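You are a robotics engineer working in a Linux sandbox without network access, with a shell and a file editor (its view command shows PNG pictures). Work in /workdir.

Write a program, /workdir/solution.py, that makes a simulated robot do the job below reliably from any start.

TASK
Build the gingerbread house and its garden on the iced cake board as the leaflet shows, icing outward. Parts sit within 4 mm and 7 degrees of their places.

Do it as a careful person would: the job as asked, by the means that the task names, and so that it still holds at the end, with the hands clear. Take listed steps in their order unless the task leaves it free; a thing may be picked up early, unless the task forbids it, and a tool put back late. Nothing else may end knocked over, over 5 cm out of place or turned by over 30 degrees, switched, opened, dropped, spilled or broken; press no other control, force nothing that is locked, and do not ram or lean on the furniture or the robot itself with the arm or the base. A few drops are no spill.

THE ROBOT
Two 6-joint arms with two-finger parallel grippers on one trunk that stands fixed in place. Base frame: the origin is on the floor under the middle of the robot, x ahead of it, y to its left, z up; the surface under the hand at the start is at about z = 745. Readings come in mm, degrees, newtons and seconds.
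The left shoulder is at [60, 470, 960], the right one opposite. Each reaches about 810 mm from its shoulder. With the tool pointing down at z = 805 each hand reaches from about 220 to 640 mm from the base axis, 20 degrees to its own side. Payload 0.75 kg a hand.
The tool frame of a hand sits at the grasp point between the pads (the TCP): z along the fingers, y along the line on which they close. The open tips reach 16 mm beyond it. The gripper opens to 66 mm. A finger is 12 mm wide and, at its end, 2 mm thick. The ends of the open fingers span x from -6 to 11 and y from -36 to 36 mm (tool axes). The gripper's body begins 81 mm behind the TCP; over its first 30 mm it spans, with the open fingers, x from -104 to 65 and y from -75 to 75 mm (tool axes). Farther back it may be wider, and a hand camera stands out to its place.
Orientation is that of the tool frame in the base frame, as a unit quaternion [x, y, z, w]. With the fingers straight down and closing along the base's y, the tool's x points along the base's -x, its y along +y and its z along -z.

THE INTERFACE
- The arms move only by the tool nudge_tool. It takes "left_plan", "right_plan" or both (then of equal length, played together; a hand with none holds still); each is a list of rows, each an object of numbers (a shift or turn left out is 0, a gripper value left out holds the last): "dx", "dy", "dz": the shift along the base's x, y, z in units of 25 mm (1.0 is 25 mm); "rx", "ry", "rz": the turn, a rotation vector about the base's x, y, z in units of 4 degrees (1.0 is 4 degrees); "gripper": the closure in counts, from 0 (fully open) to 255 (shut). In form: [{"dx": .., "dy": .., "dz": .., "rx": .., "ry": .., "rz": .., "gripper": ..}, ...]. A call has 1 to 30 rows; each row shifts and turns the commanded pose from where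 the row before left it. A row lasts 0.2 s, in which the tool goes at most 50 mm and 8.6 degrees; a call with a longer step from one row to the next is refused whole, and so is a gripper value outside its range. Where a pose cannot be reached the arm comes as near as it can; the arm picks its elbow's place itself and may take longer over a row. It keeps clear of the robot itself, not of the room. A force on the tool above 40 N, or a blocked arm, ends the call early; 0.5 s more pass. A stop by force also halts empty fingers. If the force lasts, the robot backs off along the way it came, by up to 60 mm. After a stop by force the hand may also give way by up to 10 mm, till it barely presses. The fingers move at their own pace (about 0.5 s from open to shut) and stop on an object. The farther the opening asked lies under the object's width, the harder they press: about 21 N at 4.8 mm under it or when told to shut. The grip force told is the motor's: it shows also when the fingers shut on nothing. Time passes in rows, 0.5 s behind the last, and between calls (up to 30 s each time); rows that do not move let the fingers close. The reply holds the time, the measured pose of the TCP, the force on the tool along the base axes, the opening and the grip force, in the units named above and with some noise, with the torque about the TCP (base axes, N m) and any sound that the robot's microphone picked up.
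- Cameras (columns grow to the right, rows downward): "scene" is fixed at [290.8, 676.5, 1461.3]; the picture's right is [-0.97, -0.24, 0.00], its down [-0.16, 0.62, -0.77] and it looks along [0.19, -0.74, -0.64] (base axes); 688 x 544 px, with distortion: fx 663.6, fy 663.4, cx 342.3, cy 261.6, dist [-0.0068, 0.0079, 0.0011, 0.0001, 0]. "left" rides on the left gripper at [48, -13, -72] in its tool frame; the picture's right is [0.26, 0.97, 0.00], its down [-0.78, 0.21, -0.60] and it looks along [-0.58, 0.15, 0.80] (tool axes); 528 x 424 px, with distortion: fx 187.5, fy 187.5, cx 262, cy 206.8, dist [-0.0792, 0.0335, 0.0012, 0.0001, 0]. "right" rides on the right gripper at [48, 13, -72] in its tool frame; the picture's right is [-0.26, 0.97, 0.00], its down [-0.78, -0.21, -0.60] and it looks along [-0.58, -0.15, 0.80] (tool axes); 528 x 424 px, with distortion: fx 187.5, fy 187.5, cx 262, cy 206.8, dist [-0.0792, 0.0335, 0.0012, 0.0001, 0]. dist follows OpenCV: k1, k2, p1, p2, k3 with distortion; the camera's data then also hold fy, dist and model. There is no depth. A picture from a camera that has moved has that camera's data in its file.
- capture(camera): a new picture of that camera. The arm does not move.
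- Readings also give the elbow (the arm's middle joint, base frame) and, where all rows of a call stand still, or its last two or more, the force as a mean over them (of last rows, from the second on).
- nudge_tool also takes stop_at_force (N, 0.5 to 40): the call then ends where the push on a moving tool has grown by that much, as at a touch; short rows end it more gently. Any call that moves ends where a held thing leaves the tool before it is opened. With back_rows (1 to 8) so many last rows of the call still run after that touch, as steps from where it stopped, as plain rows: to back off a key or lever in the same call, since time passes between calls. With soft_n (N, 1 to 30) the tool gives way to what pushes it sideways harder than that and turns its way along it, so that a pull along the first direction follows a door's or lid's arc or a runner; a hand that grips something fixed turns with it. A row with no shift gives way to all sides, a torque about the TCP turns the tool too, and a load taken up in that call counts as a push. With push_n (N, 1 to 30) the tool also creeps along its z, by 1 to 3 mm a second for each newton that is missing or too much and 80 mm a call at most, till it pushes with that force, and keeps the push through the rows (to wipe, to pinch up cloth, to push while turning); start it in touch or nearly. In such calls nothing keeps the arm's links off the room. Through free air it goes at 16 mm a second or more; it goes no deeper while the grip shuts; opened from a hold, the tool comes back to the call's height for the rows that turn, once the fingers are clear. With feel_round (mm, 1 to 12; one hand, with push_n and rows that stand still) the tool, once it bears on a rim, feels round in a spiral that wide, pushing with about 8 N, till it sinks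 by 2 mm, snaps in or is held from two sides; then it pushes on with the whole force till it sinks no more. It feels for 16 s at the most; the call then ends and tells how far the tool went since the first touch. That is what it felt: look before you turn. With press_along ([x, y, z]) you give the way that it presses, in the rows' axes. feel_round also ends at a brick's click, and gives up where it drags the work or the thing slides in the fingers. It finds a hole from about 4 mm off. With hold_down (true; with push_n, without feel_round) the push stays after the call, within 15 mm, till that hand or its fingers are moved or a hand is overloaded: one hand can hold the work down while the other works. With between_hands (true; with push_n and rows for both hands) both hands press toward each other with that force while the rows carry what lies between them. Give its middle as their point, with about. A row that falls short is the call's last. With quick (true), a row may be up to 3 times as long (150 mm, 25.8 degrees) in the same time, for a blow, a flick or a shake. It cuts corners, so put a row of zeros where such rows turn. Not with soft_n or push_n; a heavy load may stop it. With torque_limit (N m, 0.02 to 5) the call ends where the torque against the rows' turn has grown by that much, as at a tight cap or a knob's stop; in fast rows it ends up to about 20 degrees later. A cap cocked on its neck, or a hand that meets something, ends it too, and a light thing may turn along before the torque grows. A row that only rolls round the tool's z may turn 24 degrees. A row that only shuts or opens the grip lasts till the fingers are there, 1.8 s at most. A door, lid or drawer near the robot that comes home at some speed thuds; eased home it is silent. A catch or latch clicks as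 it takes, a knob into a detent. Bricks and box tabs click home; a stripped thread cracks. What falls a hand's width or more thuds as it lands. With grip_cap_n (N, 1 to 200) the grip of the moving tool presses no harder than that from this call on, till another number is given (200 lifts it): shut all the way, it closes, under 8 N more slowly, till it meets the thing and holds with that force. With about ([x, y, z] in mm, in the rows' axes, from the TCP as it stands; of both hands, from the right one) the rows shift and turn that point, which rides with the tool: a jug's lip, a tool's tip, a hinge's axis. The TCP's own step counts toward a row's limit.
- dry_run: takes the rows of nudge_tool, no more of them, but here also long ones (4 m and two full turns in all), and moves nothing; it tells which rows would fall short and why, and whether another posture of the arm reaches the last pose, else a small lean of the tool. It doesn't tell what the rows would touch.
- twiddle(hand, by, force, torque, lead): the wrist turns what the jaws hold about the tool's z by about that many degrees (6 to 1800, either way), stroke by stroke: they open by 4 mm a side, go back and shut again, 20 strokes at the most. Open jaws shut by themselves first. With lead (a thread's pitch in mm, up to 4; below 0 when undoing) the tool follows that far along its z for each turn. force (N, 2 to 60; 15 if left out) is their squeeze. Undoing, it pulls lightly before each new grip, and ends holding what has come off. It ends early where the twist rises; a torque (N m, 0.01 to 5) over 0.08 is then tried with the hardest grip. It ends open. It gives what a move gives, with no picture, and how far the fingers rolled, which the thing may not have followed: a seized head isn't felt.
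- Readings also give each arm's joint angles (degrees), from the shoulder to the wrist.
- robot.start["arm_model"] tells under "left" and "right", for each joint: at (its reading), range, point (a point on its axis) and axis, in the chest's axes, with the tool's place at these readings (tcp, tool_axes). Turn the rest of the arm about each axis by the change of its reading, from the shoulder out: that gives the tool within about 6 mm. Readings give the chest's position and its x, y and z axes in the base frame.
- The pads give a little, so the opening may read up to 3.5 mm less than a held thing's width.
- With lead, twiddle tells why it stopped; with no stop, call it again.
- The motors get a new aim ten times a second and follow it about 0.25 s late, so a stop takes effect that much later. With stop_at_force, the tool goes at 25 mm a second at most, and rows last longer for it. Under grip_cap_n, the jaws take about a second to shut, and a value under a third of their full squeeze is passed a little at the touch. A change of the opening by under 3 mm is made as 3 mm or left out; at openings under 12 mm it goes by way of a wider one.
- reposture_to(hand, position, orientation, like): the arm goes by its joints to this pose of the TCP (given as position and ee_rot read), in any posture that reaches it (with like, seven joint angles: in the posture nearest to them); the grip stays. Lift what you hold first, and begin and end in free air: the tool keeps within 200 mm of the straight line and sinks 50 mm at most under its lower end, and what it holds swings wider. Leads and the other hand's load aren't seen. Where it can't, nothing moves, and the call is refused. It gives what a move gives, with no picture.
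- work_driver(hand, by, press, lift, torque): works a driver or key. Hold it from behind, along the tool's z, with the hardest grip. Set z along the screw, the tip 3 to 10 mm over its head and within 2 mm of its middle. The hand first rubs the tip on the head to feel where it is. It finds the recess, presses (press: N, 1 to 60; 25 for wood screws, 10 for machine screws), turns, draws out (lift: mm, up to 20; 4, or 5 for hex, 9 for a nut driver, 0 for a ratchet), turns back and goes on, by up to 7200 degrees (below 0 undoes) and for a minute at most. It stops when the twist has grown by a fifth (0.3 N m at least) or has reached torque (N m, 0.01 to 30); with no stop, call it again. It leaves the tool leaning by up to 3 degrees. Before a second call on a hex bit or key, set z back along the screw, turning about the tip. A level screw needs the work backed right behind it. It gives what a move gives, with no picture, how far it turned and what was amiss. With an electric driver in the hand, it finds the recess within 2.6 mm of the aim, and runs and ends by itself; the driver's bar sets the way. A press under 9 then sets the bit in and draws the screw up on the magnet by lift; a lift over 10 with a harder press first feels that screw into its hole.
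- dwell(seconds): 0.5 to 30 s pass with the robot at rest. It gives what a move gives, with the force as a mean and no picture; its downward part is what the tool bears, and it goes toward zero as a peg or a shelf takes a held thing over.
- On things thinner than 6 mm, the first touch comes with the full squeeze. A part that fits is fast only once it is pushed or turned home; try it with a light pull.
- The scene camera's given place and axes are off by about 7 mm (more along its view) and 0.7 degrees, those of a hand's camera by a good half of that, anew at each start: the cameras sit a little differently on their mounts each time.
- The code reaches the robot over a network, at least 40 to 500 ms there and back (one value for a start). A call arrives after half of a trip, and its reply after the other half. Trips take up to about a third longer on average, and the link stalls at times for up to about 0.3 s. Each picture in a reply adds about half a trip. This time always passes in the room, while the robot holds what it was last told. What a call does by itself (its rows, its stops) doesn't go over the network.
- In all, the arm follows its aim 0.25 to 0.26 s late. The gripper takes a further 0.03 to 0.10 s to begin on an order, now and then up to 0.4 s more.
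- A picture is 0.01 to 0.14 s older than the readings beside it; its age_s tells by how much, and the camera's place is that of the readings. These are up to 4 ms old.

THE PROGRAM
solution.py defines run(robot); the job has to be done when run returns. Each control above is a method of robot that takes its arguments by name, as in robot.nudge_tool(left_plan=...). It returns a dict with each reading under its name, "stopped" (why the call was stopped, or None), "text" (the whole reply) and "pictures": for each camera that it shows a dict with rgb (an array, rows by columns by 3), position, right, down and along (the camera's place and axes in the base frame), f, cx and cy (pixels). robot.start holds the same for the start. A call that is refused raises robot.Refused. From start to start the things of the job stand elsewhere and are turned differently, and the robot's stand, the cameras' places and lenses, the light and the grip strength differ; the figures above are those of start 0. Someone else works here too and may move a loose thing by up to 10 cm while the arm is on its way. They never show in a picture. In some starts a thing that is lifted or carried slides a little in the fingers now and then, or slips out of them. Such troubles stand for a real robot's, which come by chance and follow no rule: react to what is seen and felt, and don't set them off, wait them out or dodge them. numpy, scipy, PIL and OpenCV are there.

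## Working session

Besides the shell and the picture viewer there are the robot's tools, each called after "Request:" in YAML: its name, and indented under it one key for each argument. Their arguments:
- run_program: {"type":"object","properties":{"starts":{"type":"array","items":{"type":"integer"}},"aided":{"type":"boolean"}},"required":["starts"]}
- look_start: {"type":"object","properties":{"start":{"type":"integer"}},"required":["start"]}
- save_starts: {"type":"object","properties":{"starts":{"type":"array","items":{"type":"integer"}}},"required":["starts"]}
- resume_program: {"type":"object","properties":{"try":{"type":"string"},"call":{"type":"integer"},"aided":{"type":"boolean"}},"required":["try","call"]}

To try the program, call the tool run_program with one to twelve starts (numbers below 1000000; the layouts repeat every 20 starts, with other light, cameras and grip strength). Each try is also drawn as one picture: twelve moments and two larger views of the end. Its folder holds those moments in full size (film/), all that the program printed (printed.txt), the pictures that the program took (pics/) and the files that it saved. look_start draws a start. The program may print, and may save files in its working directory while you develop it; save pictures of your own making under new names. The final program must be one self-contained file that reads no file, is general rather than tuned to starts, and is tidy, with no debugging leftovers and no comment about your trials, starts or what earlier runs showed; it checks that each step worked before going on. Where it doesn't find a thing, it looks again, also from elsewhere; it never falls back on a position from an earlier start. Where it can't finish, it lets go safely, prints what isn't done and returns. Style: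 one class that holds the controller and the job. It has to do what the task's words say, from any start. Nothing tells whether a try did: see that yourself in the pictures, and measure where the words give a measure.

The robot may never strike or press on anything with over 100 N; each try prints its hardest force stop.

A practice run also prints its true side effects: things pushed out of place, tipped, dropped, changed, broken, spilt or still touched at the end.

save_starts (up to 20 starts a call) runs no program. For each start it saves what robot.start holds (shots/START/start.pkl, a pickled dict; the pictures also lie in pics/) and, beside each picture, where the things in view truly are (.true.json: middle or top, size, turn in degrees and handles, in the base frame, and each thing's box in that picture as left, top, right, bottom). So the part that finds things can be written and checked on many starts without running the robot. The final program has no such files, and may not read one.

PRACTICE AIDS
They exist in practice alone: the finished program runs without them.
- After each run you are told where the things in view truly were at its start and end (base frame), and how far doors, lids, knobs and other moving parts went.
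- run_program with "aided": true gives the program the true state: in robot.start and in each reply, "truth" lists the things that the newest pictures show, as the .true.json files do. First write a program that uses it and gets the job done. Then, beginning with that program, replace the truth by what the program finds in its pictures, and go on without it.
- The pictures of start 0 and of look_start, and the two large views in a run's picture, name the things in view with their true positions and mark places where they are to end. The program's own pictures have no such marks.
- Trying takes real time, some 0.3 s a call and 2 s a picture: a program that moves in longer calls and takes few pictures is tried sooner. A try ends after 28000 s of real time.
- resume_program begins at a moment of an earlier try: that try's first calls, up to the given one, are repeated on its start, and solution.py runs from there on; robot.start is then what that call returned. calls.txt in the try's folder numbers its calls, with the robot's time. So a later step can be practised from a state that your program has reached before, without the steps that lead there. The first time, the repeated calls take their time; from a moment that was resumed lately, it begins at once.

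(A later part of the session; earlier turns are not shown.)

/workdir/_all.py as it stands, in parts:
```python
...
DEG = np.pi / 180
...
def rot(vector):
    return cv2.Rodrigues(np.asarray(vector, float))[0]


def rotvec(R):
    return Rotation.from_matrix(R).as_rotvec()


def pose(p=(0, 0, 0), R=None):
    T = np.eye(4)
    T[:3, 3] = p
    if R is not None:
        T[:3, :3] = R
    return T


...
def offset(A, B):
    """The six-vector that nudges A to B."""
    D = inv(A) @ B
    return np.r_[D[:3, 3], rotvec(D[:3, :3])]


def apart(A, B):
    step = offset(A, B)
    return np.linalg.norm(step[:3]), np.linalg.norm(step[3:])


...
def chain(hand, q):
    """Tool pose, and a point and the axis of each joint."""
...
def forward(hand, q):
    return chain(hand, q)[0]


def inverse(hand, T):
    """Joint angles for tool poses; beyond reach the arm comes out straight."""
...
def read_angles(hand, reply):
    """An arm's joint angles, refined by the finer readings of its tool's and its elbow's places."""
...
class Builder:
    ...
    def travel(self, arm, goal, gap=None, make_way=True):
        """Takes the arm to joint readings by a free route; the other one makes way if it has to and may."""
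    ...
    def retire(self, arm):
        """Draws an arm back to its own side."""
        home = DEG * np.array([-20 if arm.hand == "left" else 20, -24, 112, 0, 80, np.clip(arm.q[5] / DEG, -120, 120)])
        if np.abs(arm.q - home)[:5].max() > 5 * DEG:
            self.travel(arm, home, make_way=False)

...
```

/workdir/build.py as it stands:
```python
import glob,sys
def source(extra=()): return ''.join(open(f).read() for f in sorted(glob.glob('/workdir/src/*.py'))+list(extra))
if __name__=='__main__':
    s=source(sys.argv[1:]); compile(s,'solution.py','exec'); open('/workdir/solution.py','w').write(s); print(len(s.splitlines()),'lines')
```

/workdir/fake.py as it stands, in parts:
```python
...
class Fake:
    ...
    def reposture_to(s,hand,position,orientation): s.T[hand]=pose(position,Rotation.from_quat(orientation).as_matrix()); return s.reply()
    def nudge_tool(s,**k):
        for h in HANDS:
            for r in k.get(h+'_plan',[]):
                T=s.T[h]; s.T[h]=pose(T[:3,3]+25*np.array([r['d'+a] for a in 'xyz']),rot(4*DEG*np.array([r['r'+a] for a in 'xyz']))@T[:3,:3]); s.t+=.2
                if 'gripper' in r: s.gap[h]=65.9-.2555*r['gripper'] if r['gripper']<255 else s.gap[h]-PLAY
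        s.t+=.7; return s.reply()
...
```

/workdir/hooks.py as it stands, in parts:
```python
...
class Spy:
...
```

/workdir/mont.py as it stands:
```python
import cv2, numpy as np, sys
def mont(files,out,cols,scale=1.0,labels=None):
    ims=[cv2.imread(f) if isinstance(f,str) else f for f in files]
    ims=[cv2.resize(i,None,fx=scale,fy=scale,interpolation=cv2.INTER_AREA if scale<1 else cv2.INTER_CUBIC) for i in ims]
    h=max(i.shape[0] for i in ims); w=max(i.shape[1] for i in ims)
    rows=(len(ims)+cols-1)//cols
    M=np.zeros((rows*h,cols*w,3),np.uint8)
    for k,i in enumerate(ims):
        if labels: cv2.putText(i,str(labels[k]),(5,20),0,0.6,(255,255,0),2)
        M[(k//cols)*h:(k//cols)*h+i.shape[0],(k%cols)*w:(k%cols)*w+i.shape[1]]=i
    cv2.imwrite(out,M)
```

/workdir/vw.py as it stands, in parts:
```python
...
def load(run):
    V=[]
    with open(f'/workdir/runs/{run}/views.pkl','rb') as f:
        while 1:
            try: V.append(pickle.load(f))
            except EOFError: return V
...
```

```bash
cd /workdir && cat > t14.py <<'E'
from dev import *
np.set_printoptions(precision=2,suppress=True)
for s in (9,0,5):
    D=pickle.load(open(f'runs/008_start{s}/D.pkl','rb'))
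    for tag in('takeup','still','park'):
        d=np.array([x[5]-x[3] for x in D if x[0]==tag])/DEG; print(s,tag,'rms',np.sqrt((d**2).mean(0)),'max',abs(d).max(0))
D=pickle.load(open(f'runs/008_start9/D.pkl','rb'))
for j in (0,1,2,4):
  print('joint',j)
  line=''
  for x in D[:120]:
    if x[0]=='travel': print(line); line='q=%.0f: '%(x[5][j]/DEG)
    if x[0]=='move': line+=' %s[%.1f %+.2f]'%('+' if x[4][-1][j]>x[4][0][j]+1e-9 or x[5][j]>x[3][j] else '-',x[5][j]/DEG%10,(x[5]-x[4][-1])[j]/DEG)
  print(line)
E
python t14.py
```

```text
9 takeup rms [0.07 0.05 0.25 0.14 0.24 0.16] max [0.34 0.37 1.49 0.47 0.54 0.6 ]
9 still rms [0.02 0.03 0.04 0.02 0.04 0.03] max [0.04 0.08 0.08 0.05 0.11 0.08]
9 park rms [0.04 0.02 0.16 0.14 0.14 0.12] max [0.2  0.08 0.71 0.42 0.47 0.53]
0 takeup rms [0.04 0.03 0.31 0.17 0.24 0.14] max [0.15 0.16 1.3  0.53 0.62 0.41]
0 still rms [0.03 0.11 0.17 0.09 0.08 0.09] max [0.14 0.38 0.65 0.29 0.18 0.31]
0 park rms [0.03 0.05 0.28 0.14 0.21 0.13] max [0.08 0.17 1.24 0.34 0.75 0.37]
5 takeup rms [0.07 0.03 0.18 0.15 0.21 0.15] max [0.29 0.17 0.62 0.44 0.61 0.34]
5 still rms [0.02 0.04 0.05 0.03 0.03 0.02] max [0.04 0.08 0.09 0.08 0.08 0.05]
5 park rms [0.03 0.02 0.11 0.1  0.12 0.09] max [0.11 0.08 0.54 0.37 0.34 0.35]
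joint 0

q=-51:  +[0.2 -0.25] -[10.0 +0.20] -[8.8 +0.17] -[8.6 +0.20] +[9.8 -0.24] -[9.5 +0.24] +[0.8 -0.04] +[1.2 -0.03]
q=-32:  +[9.4 -0.15] -[9.0 +0.08] +[9.9 -0.01] +[0.1 -0.20] +[1.1 -0.28] -[0.5 -0.07] +[1.3 -0.12] -[1.0 +0.18]
q=-44:  +[7.6 -0.05] +[8.1 +0.10] +[9.2 -0.13] +[9.4 -0.23] -[8.0 +0.06] -[7.7 +0.18] -[6.2 +0.13] -[5.8 +0.12]
q=-30:  -[9.0 +0.30] +[9.3 -0.18] +[0.1 -0.12] +[0.5 -0.08] -[9.4 +0.07] +[9.7 -0.15] -[8.5 +0.23] -[8.2 +0.12]
q=29:  +[9.8 -0.29]
joint 1

q=23:  +[3.7 +0.09] -[3.5 +2.40] -[2.0 +2.26] +[2.6 +0.31] +[3.6 +0.22] -[3.2 +2.03] -[1.9 +2.27] +[2.1 +0.03]
q=28:  -[7.3 +2.81] +[7.8 +0.44] -[7.0 +2.60] +[7.4 +0.19] +[9.0 +0.70] -[8.9 +2.78] -[8.0 +2.67] -[7.9 +2.83]
q=16:  -[5.3 +2.12] +[5.9 +0.25] -[5.3 +2.28] +[5.6 +0.03] +[7.0 +0.21] -[7.1 +2.04] -[5.9 +2.19] -[5.8 +2.01]
q=44:  -[3.2 +3.46] +[3.7 +0.48] -[2.8 +3.05] +[3.7 +0.96] -[2.2 +2.73] +[3.1 +0.90] +[4.7 +0.70] -[4.7 +3.31]
q=22:  +[3.6 +0.18]
joint 2

q=81:  +[1.6 +0.20] -[1.6 -0.27] +[2.4 -0.04] +[2.5 -0.13] +[3.4 -0.01] -[3.2 +0.75] -[2.2 +0.66] -[2.1 +0.90]
q=72:  +[3.2 -0.35] -[3.3 +0.82] -[1.8 +0.33] -[1.6 +0.79] -[9.7 +0.29] -[9.1 +0.35] +[0.0 -0.19] +[0.1 -0.24]
q=104:  +[5.4 -0.20] -[4.9 +0.39] -[3.5 +0.09] -[3.3 +0.79] -[1.9 +0.27] -[1.2 +0.35] -[0.4 +0.72] -[9.9 +0.54]
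q=52:  -[0.6 -0.28] -[0.4 -0.28] +[1.7 -0.15] +[0.8 -0.86] +[1.5 +0.31] -[0.8 +0.07] -[9.4 +0.29] -[7.1 -0.66]
q=98:  +[9.4 -0.01]
joint 4

q=82:  -[10.0 -0.01] +[0.5 -0.01] +[1.8 -0.10] -[1.3 +0.11] -[0.0 +0.21] +[0.3 -0.10] +[1.3 -0.01] -[0.6 -0.00]
q=72:  +[3.3 -0.01] -[2.5 -0.07] -[1.6 +0.27] +[1.9 -0.12] +[3.7 +0.15] -[3.7 +0.51] +[4.8 +0.17] +[5.5 +0.14]
q=95:  -[3.9 +0.20] -[3.6 +0.43] -[2.6 +0.23] +[2.6 -0.41] +[3.6 -0.18] -[3.2 +0.11] -[2.1 +0.12] +[1.9 -0.25]
q=55:  +[6.5 +0.59] +[7.2 +0.13] +[8.4 +0.04] -[8.8 +0.77] +[0.0 -0.08] +[0.5 +0.02] -[9.8 +0.46] -[0.1 +0.56]
q=75:  +[5.7 -0.49]
```

```bash
cd /workdir && cat > t14.py <<'E'
from dev import *
np.set_printoptions(precision=2,suppress=True)
R=[];C=[];Js=[]
arm=lambda h:Record(hand=h,bias=0,drag=0)
for s in (9,0,5):
    D=pickle.load(open(f'runs/008_start{s}/D.pkl','rb'))
    for tag in('takeup','park'):
        d=np.array([x[5]-x[3] for x in D if x[0]==tag])/DEG
        if s==9: print(tag,'\n',np.corrcoef(d.T))
D=pickle.load(open(f'runs/008_start9/D.pkl','rb'))
prev=None
for x in D[88:117]:
    T,P,A=chain(x[1],x[5]); tau=np.cross(A,T[:3,3]-P)@x[6]/1000
    da=(x[4][-1]-prev)/DEG if prev is not None else np.zeros(6)
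    Ta=forward(x[1],x[4][-1]); dc=apart(forward(x[1],prev),Ta) if prev is not None else (0,0); prev=x[4][-1]
    print('%-6s'%x[0],'daim',da[1:5],'(%.1f %.1f)'%(dc[0],dc[1]/DEG),'dq',((x[5]-x[3])/DEG)[1:5],'e',((x[5]-x[4][-1])/DEG)[1:5],'tau',tau[:3])
E
python t14.py
```

```text
takeup 
 [[ 1.    0.13 -0.03  0.07 -0.06  0.11]
 [ 0.13  1.   -0.35  0.24  0.2  -0.05]
 [-0.03 -0.35  1.   -0.34 -0.54  0.38]
 [ 0.07  0.24 -0.34  1.    0.   -0.25]
 [-0.06  0.2  -0.54  0.    1.   -0.17]
 [ 0.11 -0.05  0.38 -0.25 -0.17  1.  ]]
park 
 [[ 1.   -0.18  0.17 -0.03 -0.18  0.26]
 [-0.18  1.   -0.12  0.02  0.37 -0.09]
 [ 0.17 -0.12  1.   -0.6  -0.57  0.77]
 [-0.03  0.02 -0.6   1.    0.32 -0.65]
 [-0.18  0.37 -0.57  0.32  1.   -0.4 ]
 [ 0.26 -0.09  0.77 -0.65 -0.4   1.  ]]
takeup daim [0. 0. 0. 0.] (0.0 0.0) dq [-0.    0.   -0.07  0.02] e [ 2.59  0.56  0.12 -0.06] tau [ 1.86  0.94 -1.94]
move   daim [-1.61 -0.87 -1.4   0.85] (32.2 3.6) dq [-0.74 -1.71 -1.    1.5 ] e [ 3.46 -0.28  0.52  0.59] tau [0.07 3.92 2.21]
still  daim [0. 0. 0. 0.] (0.0 0.0) dq [-0.06  0.01 -0.03 -0.04] e [ 3.4  -0.27  0.49  0.55] tau [0.36 4.63 2.68]
park   daim [ 1.74 -0.62  0.44  0.48] (17.2 1.8) dq [ 0.   -0.05  0.2   0.16] e [1.66 0.3  0.25 0.23] tau [-1.66  3.05  3.72]
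takeup daim [0.93 0.16 0.06 0.31] (12.3 1.4) dq [-0.03  0.   -0.02  0.25] e [0.7  0.14 0.17 0.17] tau [-2.13 -0.21  1.85]
move   daim [ 0.78  0.34 -0.28  0.38] (11.8 1.7) dq [ 0.55 -0.08 -0.04  0.35] e [ 0.48 -0.28  0.41  0.13] tau [-0.34 -2.4  -1.48]
still  daim [0. 0. 0. 0.] (0.0 0.0) dq [ 0.02  0.04 -0.03 -0.01] e [ 0.5  -0.24  0.38  0.12] tau [-0.89 -2.53 -1.53]
park   daim [-1.16 -0.59  0.33  0.05] (16.7 1.7) dq [-0.02 -0.04 -0.03  0.09] e [1.64 0.31 0.02 0.16] tau [-2.12  2.56  3.88]
takeup daim [-0.95  0.17 -0.17  0.25] (9.6 0.7) dq [ 0.05 -0.26 -0.    0.4 ] e [ 2.64 -0.12  0.19  0.31] tau [ 0.84  1.06 -1.39]
move   daim [-1.37  1.55 -0.95  0.99] (10.1 0.8) dq [-0.96  1.52 -0.89  0.72] e [ 3.05 -0.15  0.25  0.04] tau [ 2.68  0.23 -4.41]
park   daim [ 1.39 -0.5   0.2  -0.03] (12.6 1.0) dq [-0.06 -0.35  0.29  0.23] e [ 1.6  -0.    0.34  0.3 ] tau [-1.62  2.96  4.47]
takeup daim [ 0.88 -0.14  0.43  0.08] (10.1 1.1) dq [ 0.37 -0.59  0.25  0.38] e [ 1.09 -0.45  0.16  0.61] tau [-3.29  1.65  4.96]
move   daim [ 0.76  0.42  0.37 -0.43] (12.5 1.3) dq [ 0.63  0.01  0.35 -0.26] e [ 0.96 -0.86  0.14  0.77] tau [ 0.51 -2.35 -2.  ]
park   daim [-0.68 -1.21  0.09  0.7 ] (15.1 1.3) dq [ 0.01 -0.56  0.41  0.28] e [ 1.66 -0.21  0.46  0.35] tau [-2.17  2.66  4.53]
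takeup daim [-0.92 -0.35  0.27  0.44] (11.8 0.7) dq [ 0.01 -0.48  0.01  0.52] e [ 2.59 -0.34  0.2   0.44] tau [-0.21  2.65  2.31]
move   daim [-1.67  1.12 -1.43  0.98] (21.5 2.3) dq [-1.52  1.77 -1.43  0.46] e [ 2.73  0.31  0.2  -0.08] tau [ 3.12 -0.57 -4.91]
still  daim [0. 0. 0. 0.] (0.0 0.0) dq [-0.03  0.04 -0.01  0.01] e [ 2.7   0.35  0.19 -0.08] tau [ 2.89  0.25 -4.28]
park   daim [ 1.05 -0.    0.14 -0.15] (11.8 0.9) dq [-0.02  0.    0.02  0.04] e [1.64 0.35 0.07 0.11] tau [ 0.75 -0.43 -2.11]
takeup daim [ 0.92 -0.21 -0.12  0.19] (8.9 0.8) dq [ 0.01 -0.08  0.11  0.13] e [0.72 0.48 0.3  0.05] tau [-1.23 -0.19  1.53]
move   daim [ 0.75 -0.3  -0.42  0.31] (6.6 0.6) dq [ 0.93 -0.71 -0.4   0.28] e [0.9  0.07 0.32 0.02] tau [-3.07  1.51  4.87]
still  daim [0. 0. 0. 0.] (0.0 0.0) dq [-0.   -0.02  0.04 -0.02] e [0.9  0.05 0.36 0.  ] tau [-3.16  1.79  4.76]
park   daim [-0.73 -0.3   0.31 -0.07] (9.8 1.0) dq [ 0.   -0.03  0.23  0.03] e [1.64 0.32 0.28 0.1 ] tau [-0.77  1.9   2.04]
takeup daim [ 0.92 -0.24  0.37 -0.12] (9.2 0.7) dq [-0.   -0.04  0.11 -0.13] e [0.72 0.52 0.02 0.1 ] tau [-0.49  0.24  1.83]
move   daim [ 1.6  -1.06  1.54 -0.9 ] (16.3 1.1) dq [ 1.58 -1.29  1.38 -0.54] e [ 0.7   0.29 -0.13  0.46] tau [-2.01  0.62  3.94]
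park   daim [-0.94 -0.06 -0.18  0.39] (11.0 0.8) dq [ 0.   -0.71  0.37  0.37] e [ 1.64 -0.36  0.42  0.44] tau [-1.2   1.58  2.97]
takeup daim [-0.95 -0.92  0.51  0.21] (15.9 1.5) dq [-0.01 -1.49  0.29  0.43] e [ 2.58 -0.93  0.2   0.65] tau [-1.34  2.25  3.34]
move   daim [-0.76 -0.31  0.33 -0.44] (11.1 1.7) dq [-0.03 -0.04  0.44 -0.53] e [ 3.31 -0.66  0.3   0.56] tau [ 2.3   1.61 -1.32]
park   daim [ 1.65 -1.01  0.25  0.49] (13.0 1.2) dq [ 0.   -0.65  0.42  0.17] e [ 1.66 -0.3   0.47  0.24] tau [-1.51  2.39  4.59]
travel daim [-22.03  51.1   -2.63  14.91] (529.8 67.9) dq [-0.05  0.29  0.16 -0.22] e [ 1.27  0.34  0.27 -0.1 ] tau [-1.05  1.91  2.75]
```

```bash
cd /workdir && python - <<'E'
from dev import *
D,out=pickle.load(open('runs/006_start9/D.pkl','rb'))
for tag in('s0.04','s0.2'):
  print(tag)
  for x in [x for x in D if x[0]==tag][2:20]:
    Ta,Tm=forward(x[1],x[3]),forward(x[1],x[4]); print((x[4]-x[3])/DEG,Tm[:3,3]-Ta[:3,3],rotvec(Tm[:3,:3]@Ta[:3,:3].T)/DEG,x[5])
E
```

```text
s0.04
[-0.26  0.1   0.17 -0.02 -0.26 -0.46] [ 1.47 -1.69 -1.63] [ 0.04 -0.    0.17] [0.5, -0.6, 2.2]
[-0.14  0.1   0.21 -0.15 -0.24 -0.25] [ 0.76 -1.6  -1.83] [-0.1  -0.06  0.16] [-0.8, -1.9, 3.0]
[-0.09  0.12  0.21 -0.23 -0.3   0.04] [ 0.73 -1.45 -2.03] [-0.17 -0.14 -0.03] [0.6, 1.6, 3.3]
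[-0.1   0.14  0.16 -0.21 -0.04  0.  ] [ 0.33 -1.91 -1.85] [-0.32  0.03  0.01] [-1.2, -2.6, 3.1]
[-0.12  0.11  0.15 -0.23 -0.09 -0.03] [ 0.72 -1.8  -1.6 ] [-0.25 -0.05  0.03] [0.2, -0.4, 4.5]
[-0.04  0.21  0.16 -0.3  -0.15  0.04] [ 0.26 -1.69 -2.48] [-0.34 -0.07  0.07] [-2.5, -4.0, 2.5]
[-0.05  0.27  0.08 -0.33 -0.12  0.04] [ 0.54 -1.63 -2.6 ] [-0.36 -0.08  0.08] [-4.9, -6.3, 2.9]
[-0.09  0.22  0.04 -0.32 -0.11  0.04] [ 1.01 -1.51 -2.08] [-0.3  -0.12  0.03] [-2.3, -3.1, 2.5]
[-0.12  0.5  -0.02 -0.08  0.38  0.01] [-0.69 -2.71 -3.67] [-0.69  0.5  -0.04] [-6.0, -8.7, 2.2]
[-0.16  0.47 -0.06 -0.12  0.33 -0.03] [-0.03 -2.59 -3.32] [-0.61  0.4  -0.02] [-2.0, -2.3, 2.8]
[-0.16  0.47 -0.08 -0.13  0.23 -0.07] [ 0.26 -2.29 -3.36] [-0.53  0.32  0.  ] [-4.0, -6.5, 3.8]
[-0.16  0.47 -0.12 -0.22  0.17 -0.08] [ 0.79 -2.12 -3.23] [-0.5   0.2   0.06] [-2.8, -4.3, 3.5]
[-0.2   0.45 -0.16 -0.26  0.13 -0.12] [ 1.46 -1.99 -2.9 ] [-0.42  0.1   0.07] [2.2, 0.9, 4.1]
[-0.17  0.42 -0.13 -0.27 -0.   -0.19] [ 1.46 -1.67 -2.95] [-0.33  0.01  0.17] [3.1, 3.1, 3.2]
[-0.1   0.55 -0.21 -0.32  0.23  0.26] [ 0.72 -1.91 -3.52] [-0.65  0.15 -0.15] [-5.5, -9.5, 2.1]
[-0.13  0.53 -0.25 -0.35  0.21  0.22] [ 1.2  -1.88 -3.26] [-0.6   0.08 -0.12] [0.3, 0.5, 3.0]
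[-0.08  0.48 -0.24 -0.38  0.15  0.27] [ 1.13 -1.46 -2.89] [-0.55 -0.01 -0.11] [3.2, 1.3, 3.2]
[-0.12  0.45 -0.27 -0.05  0.16  0.13] [ 0.8  -0.72 -2.38] [-0.31  0.18 -0.2 ] [-1.2, -1.4, 2.1]
s0.2
[-0.25  0.45 -0.17 -0.07  0.03 -0.24] [ 1.71 -1.53 -3.03] [-0.25  0.14  0.03] [0.2, -1.9, 3.6]
[-0.18  0.45 -0.2  -0.22 -0.05 -0.22] [ 1.87 -1.18 -2.97] [-0.26 -0.02  0.14] [1.7, 0.6, 4.2]
[-0.14  0.28  0.18 -0.03 -0.26 -0.15] [ 0.45 -1.49 -3.23] [-0.17  0.1  -0.  ] [1.4, 0.7, 4.5]
[-0.23  0.35 -0.03  0.11 -0.24 -0.26] [ 1.44 -0.86 -2.79] [ 0.02  0.1  -0.05] [0.1, -0.4, 3.2]
[-0.08  0.29 -0.03 -0.15 -0.36 -0.14] [ 1.36 -0.21 -2.41] [-0.01 -0.18  0.11] [1.7, -0.3, 3.9]
[-0.28  0.41 -0.1  -0.06 -0.2  -0.36] [ 2.21 -1.34 -2.98] [-0.08  0.01  0.09] [1.2, -0.1, 2.8]
[-0.26  0.49 -0.25 -0.06  0.11 -0.39] [ 1.76 -1.44 -2.92] [-0.24  0.18  0.18] [-3.0, -3.2, 2.9]
[-0.13  0.29 -0.02 -0.23 -0.05 -0.07] [ 1.1  -1.49 -2.35] [-0.29 -0.02  0.06] [-1.4, -2.3, 3.5]
[-0.31  0.2   0.04 -0.04 -0.23 -0.03] [ 2.15 -1.63 -1.92] [-0.04 -0.03 -0.28] [1.9, 1.7, 3.8]
[-0.39  0.27  0.01  0.02 -0.15 -0.26] [ 2.36 -2.08 -2.26] [-0.06  0.08 -0.16] [0.5, -0.3, 3.5]
[-0.13  0.16  0.18 -0.28 -0.27  0.04] [ 1.11 -1.73 -2.25] [-0.23 -0.15 -0.04] [1.5, 1.2, 3.2]
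[-0.21  0.25  0.04 -0.14 -0.01 -0.19] [ 1.14 -2.02 -2.25] [-0.26  0.09  0.05] [-1.1, -2.8, 2.3]
[-0.23  0.2   0.12  0.09 -0.16 -0.32] [ 0.81 -1.46 -2.09] [-0.03  0.16  0.02] [1.8, 2.0, 4.2]
```

```bash
cd /workdir && cat > t14.py <<'E'
from dev import *
rows=[]
for s in (9,5):
    D=pickle.load(open(f'runs/008_start{s}/D.pkl','rb')); g=0
    for x in D:
        if x[0]=='travel': g+=1
        if x[0]=='move': rows.append((s*100+g,x[1],x[4][-1],x[5]-x[4][-1],np.sign(x[5]-x[3]),abs(x[5]-x[3])>.15*DEG))
G=np.array([r[0] for r in rows]); E=np.array([r[3] for r in rows]); S=np.array([r[4] for r in rows]); OK=np.array([r[5] for r in rows])
def demean(A):
    A=A.copy()
    for j in range(6):
        for g in set(G):
            for s in(-1,1):
                m=(G==g)&(S[:,j]==s)&OK[:,j]
                if m.any(): A[m,j]-=A[m,j].mean()
    return A*OK
r=demean(E); print('rms',r.std(0)/DEG)
def test(name,f):
    P=demean(np.array([inverse(x[1],f(forward(x[1],x[2])))-x[2] for x in rows])); print(name,'corr',np.array([np.corrcoef(P[:,j],r[:,j])[0,1] for j in range(6)]),'size',P.std(0)/DEG)
for u in(.5,1,2,2.5): test('pos%g'%u,lambda T:pose(np.round(T[:3,3]/u)*u,T[:3,:3]))
for n in(2,3): test('quat%d'%n,lambda T:pose(T[:3,3],Rotation.from_quat(Rotation.from_matrix(T[:3,:3]).as_quat().round(n)).as_matrix()))
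for n in(2,): test('axes%d'%n,lambda T:pose(T[:3,3],Rotation.from_matrix(T[:3,:3].round(n)).as_matrix()))
for n in(2,): test('rv%d'%n,lambda T:pose(T[:3,3],rot(rotvec(T[:3,:3]).round(n))))
for sq in('xyz','XYZ','ZYX','zyx'): test('euler'+sq,lambda T:pose(T[:3,3],Rotation.from_euler(sq,Rotation.from_matrix(T[:3,:3]).as_euler(sq,degrees=True).round(),degrees=True).as_matrix()))
full=OK.all(1); C=[]
for x,d in zip([x for x,f in zip(rows,full) if f],r[full]): C.append(offset(forward(x[1],x[2]),forward(x[1],x[2]+d)))
C=np.array(C); print(len(C),C[:,:3].std(0),C[:,3:].std(0)/DEG); print(np.corrcoef(r[full].T))
E
python t14.py
```

```text
rms [0.07 0.12 0.15 0.13 0.15 0.15]
pos0.5 corr [-0.12  0.04  0.13 -0.18  0.18 -0.1 ] size [0.02 0.03 0.04 0.01 0.02 0.02]
pos1 corr [-0.11  0.1   0.02  0.29  0.12 -0.07] size [0.03 0.05 0.08 0.02 0.05 0.04]
pos2 corr [ 0.17 -0.08 -0.02  0.28 -0.1   0.36] size [0.06 0.11 0.17 0.03 0.1  0.07]
pos2.5 corr [ 0.14 -0.1   0.16  0.07  0.17  0.02] size [0.07 0.14 0.17 0.04 0.11 0.09]
quat2 corr [-0.1  -0.16 -0.08 -0.05 -0.01 -0.16] size [0.11 0.19 0.31 0.35 0.4  0.39]
quat3 corr [ 0.21 -0.19 -0.03  0.04 -0.11 -0.1 ] size [0.01 0.02 0.03 0.03 0.04 0.04]
axes2 corr [ 0.19 -0.01  0.15 -0.06 -0.15  0.09] size [0.04 0.06 0.11 0.12 0.13 0.12]
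rv2 corr [-0.1  -0.06  0.13 -0.04  0.01  0.17] size [0.04 0.08 0.14 0.12 0.18 0.13]
eulerxyz corr [-0.19 -0.05  0.17 -0.19 -0.12  0.02] size [0.1  0.16 0.29 0.29 0.38 0.32]
eulerXYZ corr [-0.07  0.06 -0.19  0.1  -0.16 -0.17] size [0.09 0.15 0.25 0.27 0.34 0.3 ]
eulerZYX corr [-0.19 -0.05  0.17 -0.19 -0.12  0.02] size [0.1  0.16 0.29 0.29 0.38 0.32]
eulerzyx corr [-0.07  0.06 -0.19  0.1  -0.16 -0.17] size [0.09 0.15 0.25 0.27 0.34 0.3 ]
71 [0.6  0.83 0.83] [0.16 0.14 0.15]
[[ 1.    0.03 -0.03 -0.34  0.06  0.49]
 [ 0.03  1.   -0.58  0.03  0.41 -0.1 ]
 [-0.03 -0.58  1.   -0.1  -0.58  0.12]
 [-0.34  0.03 -0.1   1.    0.09 -0.46]
 [ 0.06  0.41 -0.58  0.09  1.   -0.1 ]
 [ 0.49 -0.1   0.12 -0.46 -0.1   1.  ]]
```

```bash
cd /workdir && cat > exp.py <<'E'
def run(robot):
    b=Builder(Spy(robot)); D=[]; a=b.arms['right']; b.retire(b.arms['left'])
    b.travel(a,DEG*np.array([40,35,62,10,70,20])); T=forward('right',a.aim)
    def rec(tag,o): D.append((tag,o['time_s'],read_angles('right',o),np.r_[o['right_contact_force'],o['right_wrist_torque']]))
    N=lambda rows,**k: robot.nudge_tool(right_plan=rows,**k)
    V={'zero':lambda s:N([{'dx':0.}]),'tiny':lambda s:N([{'dx':1e-6*s}]),'t.004':lambda s:N([{'dx':.004*s}]),'r.01':lambda s:N([{'rx':.01*s}]),
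       'multi':lambda s:N([{'dx':.004*s}]*3+[{'dx':0.}]*2),'back':lambda s:N([{'dx':.02*s},{'dx':-.02*s}]),
       'repost':lambda s:robot.reposture_to(hand='right',position=(T[:3,3]+[.05*s,0,0]).tolist(),orientation=Rotation.from_matrix(T[:3,:3]).as_quat().tolist()),
       'stop':lambda s:N([{'dx':.004*s}],stop_at_force=30),'quick':lambda s:N([{'dx':.004*s}],quick=True),'about':lambda s:N([{'dx':.004*s}],about=[0,0,1]),
       'both':lambda s:N([{'dx':0.}],left_plan=[{'dx':.1*s}]),'grip':lambda s:N([{'gripper':20+20*s}]),'tq':lambda s:N([{'dx':.004*s}],torque_limit=4)}
    for k,f in V.items():
        for i in range(14):
            try: rec(k,f((-1)**i))
            except Exception as e: print(k,e); break
    pickle.dump((D,a.aim),open('D.pkl','wb'))
E
python build.py hooks.py boot.py exp.py
```

```text
1697 lines
```

Request:
run_program:
  starts: [9]
  aided: true

```text
start 9: the program ran to its end; ended at 171 s after 186 calls; force stops 0; side effects: none; picture: runs/009_start9/film.png
truly, at the start (base frame, mm): iced cake board middle [431.0, -3.0, 756.0], turned 2.0 degrees; gingerbread wall middle [339.0, 282.0, 782.0], turned -95.0 degrees; door gable middle [443.0, 272.0, 817.0], turned -95.0 degrees; gingerbread roof panel middle [546.0, 262.0, 803.0], turned -95.0 degrees; gingerbread wall middle [391.0, 277.0, 782.0], turned -95.0 degrees; window gable middle [495.0, 267.0, 817.0], turned -95.0 degrees; gingerbread roof panel middle [598.0, 257.0, 803.0], turned -95.0 degrees; green tree cookie middle [447.0, -259.0, 788.0], turned -95.0 degrees; white tree cookie middle [547.0, -268.0, 796.0], turned -95.0 degrees; green tree cookie middle [497.0, -263.0, 788.0], turned -95.0 degrees; white tree cookie middle [597.0, -272.0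, 796.0], turned -95.0 degrees; peppermint stick middle [486.0, -352.0, 768.0], turned -91.0 degrees; lollipop middle [551.0, -175.0, 753.0], turned -134.0 degrees; lollipop middle [337.0, -477.0, 753.0], turned -152.0 degrees; red gumdrop middle [409.0, -164.0, 756.0], turned 53.0 degrees; yellow gumdrop middle [300.0, -279.0, 756.0], turned -28.0 degrees
truly, at the end (base frame, mm): iced cake board middle [431.0, -3.0, 756.0], turned 2.0 degrees; gingerbread wall middle [339.0, 282.0, 782.0], turned -95.0 degrees; door gable middle [443.0, 272.0, 817.0], turned -95.0 degrees; gingerbread roof panel middle [546.0, 262.0, 803.0], turned -95.0 degrees; gingerbread wall middle [391.0, 277.0, 782.0], turned -95.0 degrees; window gable middle [495.0, 267.0, 817.0], turned -95.0 degrees; gingerbread roof panel middle [598.0, 257.0, 803.0], turned -95.0 degrees; green tree cookie middle [447.0, -259.0, 788.0], turned -95.0 degrees; white tree cookie middle [547.0, -268.0, 796.0], turned -95.0 degrees; green tree cookie middle [497.0, -263.0, 788.0], turned -95.0 degrees; white tree cookie middle [597.0, -272.0, 796.0], turned -95.0 degrees; peppermint stick middle [486.0, -352.0, 768.0], turned -91.0 degrees; lollipop middle [551.0, -175.0, 753.0], turned -134.0 degrees; lollipop middle [337.0, -477.0, 753.0], turned -152.0 degrees; red gumdrop middle [409.0, -164.0, 756.0], turned 53.0 degrees; yellow gumdrop middle [300.0, -279.0, 756.0], turned -28.0 degrees
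```

```bash
cd /workdir && cat > t14.py <<'E'
from dev import *
D,aim=pickle.load(open('runs/009_start9/D.pkl','rb'))
for k in dict.fromkeys(x[0] for x in D):
    X_=[x for x in D if x[0]==k]; tau=[]
    for x in X_:
        T,P,A=chain('right',x[2]); tau.append(np.cross(A,T[:3,3]-P)@x[3][:3]/1000+A@x[3][3:])
    tau=np.array(tau); q=np.array([x[2] for x in X_])/DEG
    print('%-7s dt %.1f'%(k,np.diff([x[1] for x in X_]).mean()),'tau sd',np.diff(tau,axis=0).std(0)/1.41,'q sd',np.diff(q,axis=0).std(0)/1.41,'e',(q.mean(0)-aim/DEG))
E
python t14.py
```

```text
zero    dt 0.8 tau sd [0.19 0.39 0.19 0.07 0.08 0.02] q sd [0.01 0.01 0.02 0.01 0.02 0.  ] e [-0.18  1.69 -0.09  0.04  0.3   0.05]
tiny    dt 0.8 tau sd [0.3  0.23 0.18 0.1  0.09 0.02] q sd [0.   0.   0.01 0.   0.01 0.  ] e [-0.14  1.59 -0.02  0.02  0.26  0.06]
t.004   dt 0.8 tau sd [0.4  0.88 1.31 0.17 0.71 0.01] q sd [0.01 0.01 0.05 0.01 0.04 0.01] e [-0.11  1.54  0.1  -0.    0.22  0.03]
r.01    dt 0.8 tau sd [0.27 0.47 0.85 0.08 0.51 0.02] q sd [0.01 0.02 0.03 0.01 0.03 0.  ] e [-0.04  1.43  0.51 -0.06  0.02  0.04]
multi   dt 1.6 tau sd [0.38 1.22 2.28 0.12 1.39 0.02] q sd [0.01 0.01 0.05 0.01 0.05 0.01] e [-0.02  1.36  0.17 -0.09  0.14  0.09]
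back    dt 1.0 tau sd [0.28 0.84 1.7  0.11 1.06 0.02] q sd [0.   0.01 0.02 0.01 0.01 0.02] e [-0.02  1.35  0.22 -0.09  0.11  0.16]
repost  dt 0.8 tau sd [0.22 0.3  0.15 0.07 0.05 0.02] q sd [0.   0.   0.01 0.   0.01 0.01] e [-0.02  1.32  0.31 -0.08  0.12  0.16]
stop    dt 0.8 tau sd [0.44 0.74 1.42 0.13 0.88 0.02] q sd [0.01 0.01 0.02 0.02 0.02 0.02] e [-0.02  1.3   0.24 -0.07  0.15  0.17]
quick   dt 0.8 tau sd [0.29 0.58 0.99 0.12 0.59 0.02] q sd [0.01 0.01 0.04 0.01 0.02 0.  ] e [-0.03  1.29  0.09 -0.08  0.23  0.19]
about   dt 0.8 tau sd [0.23 0.46 0.64 0.09 0.34 0.02] q sd [0.01 0.01 0.03 0.02 0.02 0.01] e [-0.05  1.28  0.12 -0.06  0.2   0.18]
both    dt 0.8 tau sd [0.33 0.24 0.17 0.12 0.11 0.02] q sd [0. 0. 0. 0. 0. 0.] e [-0.02  1.3   0.03 -0.08  0.28  0.2 ]
grip    dt 1.0 tau sd [0.43 0.45 0.47 0.16 0.2  0.01] q sd [0.   0.   0.01 0.   0.01 0.  ] e [-0.    1.28  0.17 -0.07  0.23  0.2 ]
tq      dt 0.8 tau sd [0.41 0.93 1.62 0.12 0.95 0.02] q sd [0.01 0.01 0.03 0.01 0.02 0.01] e [ 0.01  1.29  0.17 -0.06  0.27  0.18]
```

```bash
cd /workdir && ls -la . src runs && wc -l src/*
```

```text
.:
total 672
drwxr-xr-x  9 agent agent   4096 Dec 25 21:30 .
drwxr-xr-x 22 root  root    4096 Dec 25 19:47 ..
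-rw-r--r--  1 agent agent  75779 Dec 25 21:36 _all.py
-rw-r--r--  1 agent agent  40276 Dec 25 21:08 boot.py
-rw-r--r--  1 agent agent    293 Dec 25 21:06 build.py
-rw-r--r--  1 agent agent   3487 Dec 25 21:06 dev.py
-rw-r--r--  1 agent agent   1752 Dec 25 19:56 ex_head.py
-rw-r--r--  1 agent agent   1267 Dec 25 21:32 exp.py
-rw-r--r--  1 agent agent   2507 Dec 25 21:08 fake.py
-rw-r--r--  1 agent agent   3712 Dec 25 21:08 hooks.py
-rw-r--r--  1 agent agent   1202 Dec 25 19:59 kin.py
-rw-r--r--  1 agent agent   1131 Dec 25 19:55 lib.py
-rw-r--r--  1 agent agent    619 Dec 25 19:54 mont.py
-rw-r--r--  1 agent agent   1651 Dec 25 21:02 o1.txt
-rw-r--r--  1 agent agent   1726 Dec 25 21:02 o2.txt
drwxr-xr-x  3 agent agent   4096 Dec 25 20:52 old
drwxr-xr-x  2 agent agent   4096 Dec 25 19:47 pics
-rw-r--r--  1 agent agent 292464 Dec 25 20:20 poses.pkl
drwxr-xr-x 20 agent agent   4096 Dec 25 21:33 runs
-rw-r--r--  1 agent agent   2903 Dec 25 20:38 shapefit.py
drwxr-xr-x 22 agent agent   4096 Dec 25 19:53 shots
-rw-r--r--  1 agent agent 121034 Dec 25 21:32 solution.py
drwxr-xr-x  2 agent agent   4096 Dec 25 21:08 src
drwxr-xr-x  3 agent agent   4096 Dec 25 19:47 start0
-rw-r--r--  1 agent agent    854 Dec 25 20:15 t1.py
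-rw-r--r--  1 agent agent   1802 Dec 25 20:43 t10.py
-rw-r--r--  1 agent agent   1882 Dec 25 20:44 t11.py
-rw-r--r--  1 agent agent   3411 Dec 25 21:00 t12.py
-rw-r--r--  1 agent agent    666 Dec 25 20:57 t13.py
-rw-r--r--  1 agent agent    490 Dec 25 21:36 t14.py
-rw-r--r--  1 agent agent   1028 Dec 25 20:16 t2.py
-rw-r--r--  1 agent agent   1106 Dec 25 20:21 t3.py
-rw-r--r--  1 agent agent    612 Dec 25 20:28 t4.py
-rw-r--r--  1 agent agent   1603 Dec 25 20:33 t5.py
-rw-r--r--  1 agent agent   2262 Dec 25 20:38 t6.py
-rw-r--r--  1 agent agent    774 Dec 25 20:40 t7.py
-rw-r--r--  1 agent agent   1032 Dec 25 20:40 t8.py
-rw-r--r--  1 agent agent   2007 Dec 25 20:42 t9.py
drwxr-xr-x  2 agent agent   4096 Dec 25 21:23 v
-rw-r--r--  1 agent agent   2176 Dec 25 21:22 vw.py

runs:
total 80
drwxr-xr-x 20 agent agent 4096 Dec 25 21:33 .
drwxr-xr-x  9 agent agent 4096 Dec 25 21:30 ..
drwxr-xr-x  3 agent agent 4096 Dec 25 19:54 002_start1
drwxr-xr-x  4 agent agent 4096 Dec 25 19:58 003_start0
drwxr-xr-x  4 agent agent 4096 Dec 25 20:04 004_start0
drwxr-xr-x  4 agent agent 4096 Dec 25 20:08 005_start12
drwxr-xr-x  4 agent agent 4096 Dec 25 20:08 005_start6
drwxr-xr-x  4 agent agent 4096 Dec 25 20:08 005_start9
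drwxr-xr-x  4 agent agent 4096 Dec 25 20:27 006_start12
drwxr-xr-x  4 agent agent 4096 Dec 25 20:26 006_start19
drwxr-xr-x  4 agent agent 4096 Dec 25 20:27 006_start6
drwxr-xr-x  4 agent agent 4096 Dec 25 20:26 006_start9
drwxr-xr-x  4 agent agent 4096 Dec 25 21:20 007_start0
drwxr-xr-x  4 agent agent 4096 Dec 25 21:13 007_start14
drwxr-xr-x  4 agent agent 4096 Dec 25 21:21 007_start3
drwxr-xr-x  4 agent agent 4096 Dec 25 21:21 007_start9
drwxr-xr-x  4 agent agent 4096 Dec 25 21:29 008_start0
drwxr-xr-x  4 agent agent 4096 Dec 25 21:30 008_start5
drwxr-xr-x  4 agent agent 4096 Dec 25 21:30 008_start9
drwxr-xr-x  4 agent agent 4096 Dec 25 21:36 009_start9

src:
total 100
drwxr-xr-x 2 agent agent  4096 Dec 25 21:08 .
drwxr-xr-x 9 agent agent  4096 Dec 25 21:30 ..
-rw-r--r-- 1 agent agent  4079 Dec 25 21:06 a_geom.py
-rw-r--r-- 1 agent agent 11487 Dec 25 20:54 b_shapes.py
-rw-r--r-- 1 agent agent  7488 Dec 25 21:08 bb_parts.py
-rw-r--r-- 1 agent agent  2654 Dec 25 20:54 bc_robot.py
-rw-r--r-- 1 agent agent  2360 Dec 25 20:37 c_vision.py
-rw-r--r-- 1 agent agent  4701 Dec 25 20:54 cc_belief.py
-rw-r--r-- 1 agent agent  9891 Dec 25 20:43 d_fit.py
-rw-r--r-- 1 agent agent 11217 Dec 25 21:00 f_plan.py
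-rw-r--r-- 1 agent agent  4628 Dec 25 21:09 fb_route.py
-rw-r--r-- 1 agent agent 11356 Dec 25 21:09 g_robot.py
-rw-r--r-- 1 agent agent  5918 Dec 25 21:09 h_job.py
  135 src/a_geom.py
  246 src/b_shapes.py
  138 src/bb_parts.py
   53 src/bc_robot.py
   57 src/c_vision.py
  137 src/cc_belief.py
  179 src/d_fit.py
  215 src/f_plan.py
   96 src/fb_route.py
  222 src/g_robot.py
  125 src/h_job.py
 1603 total
```

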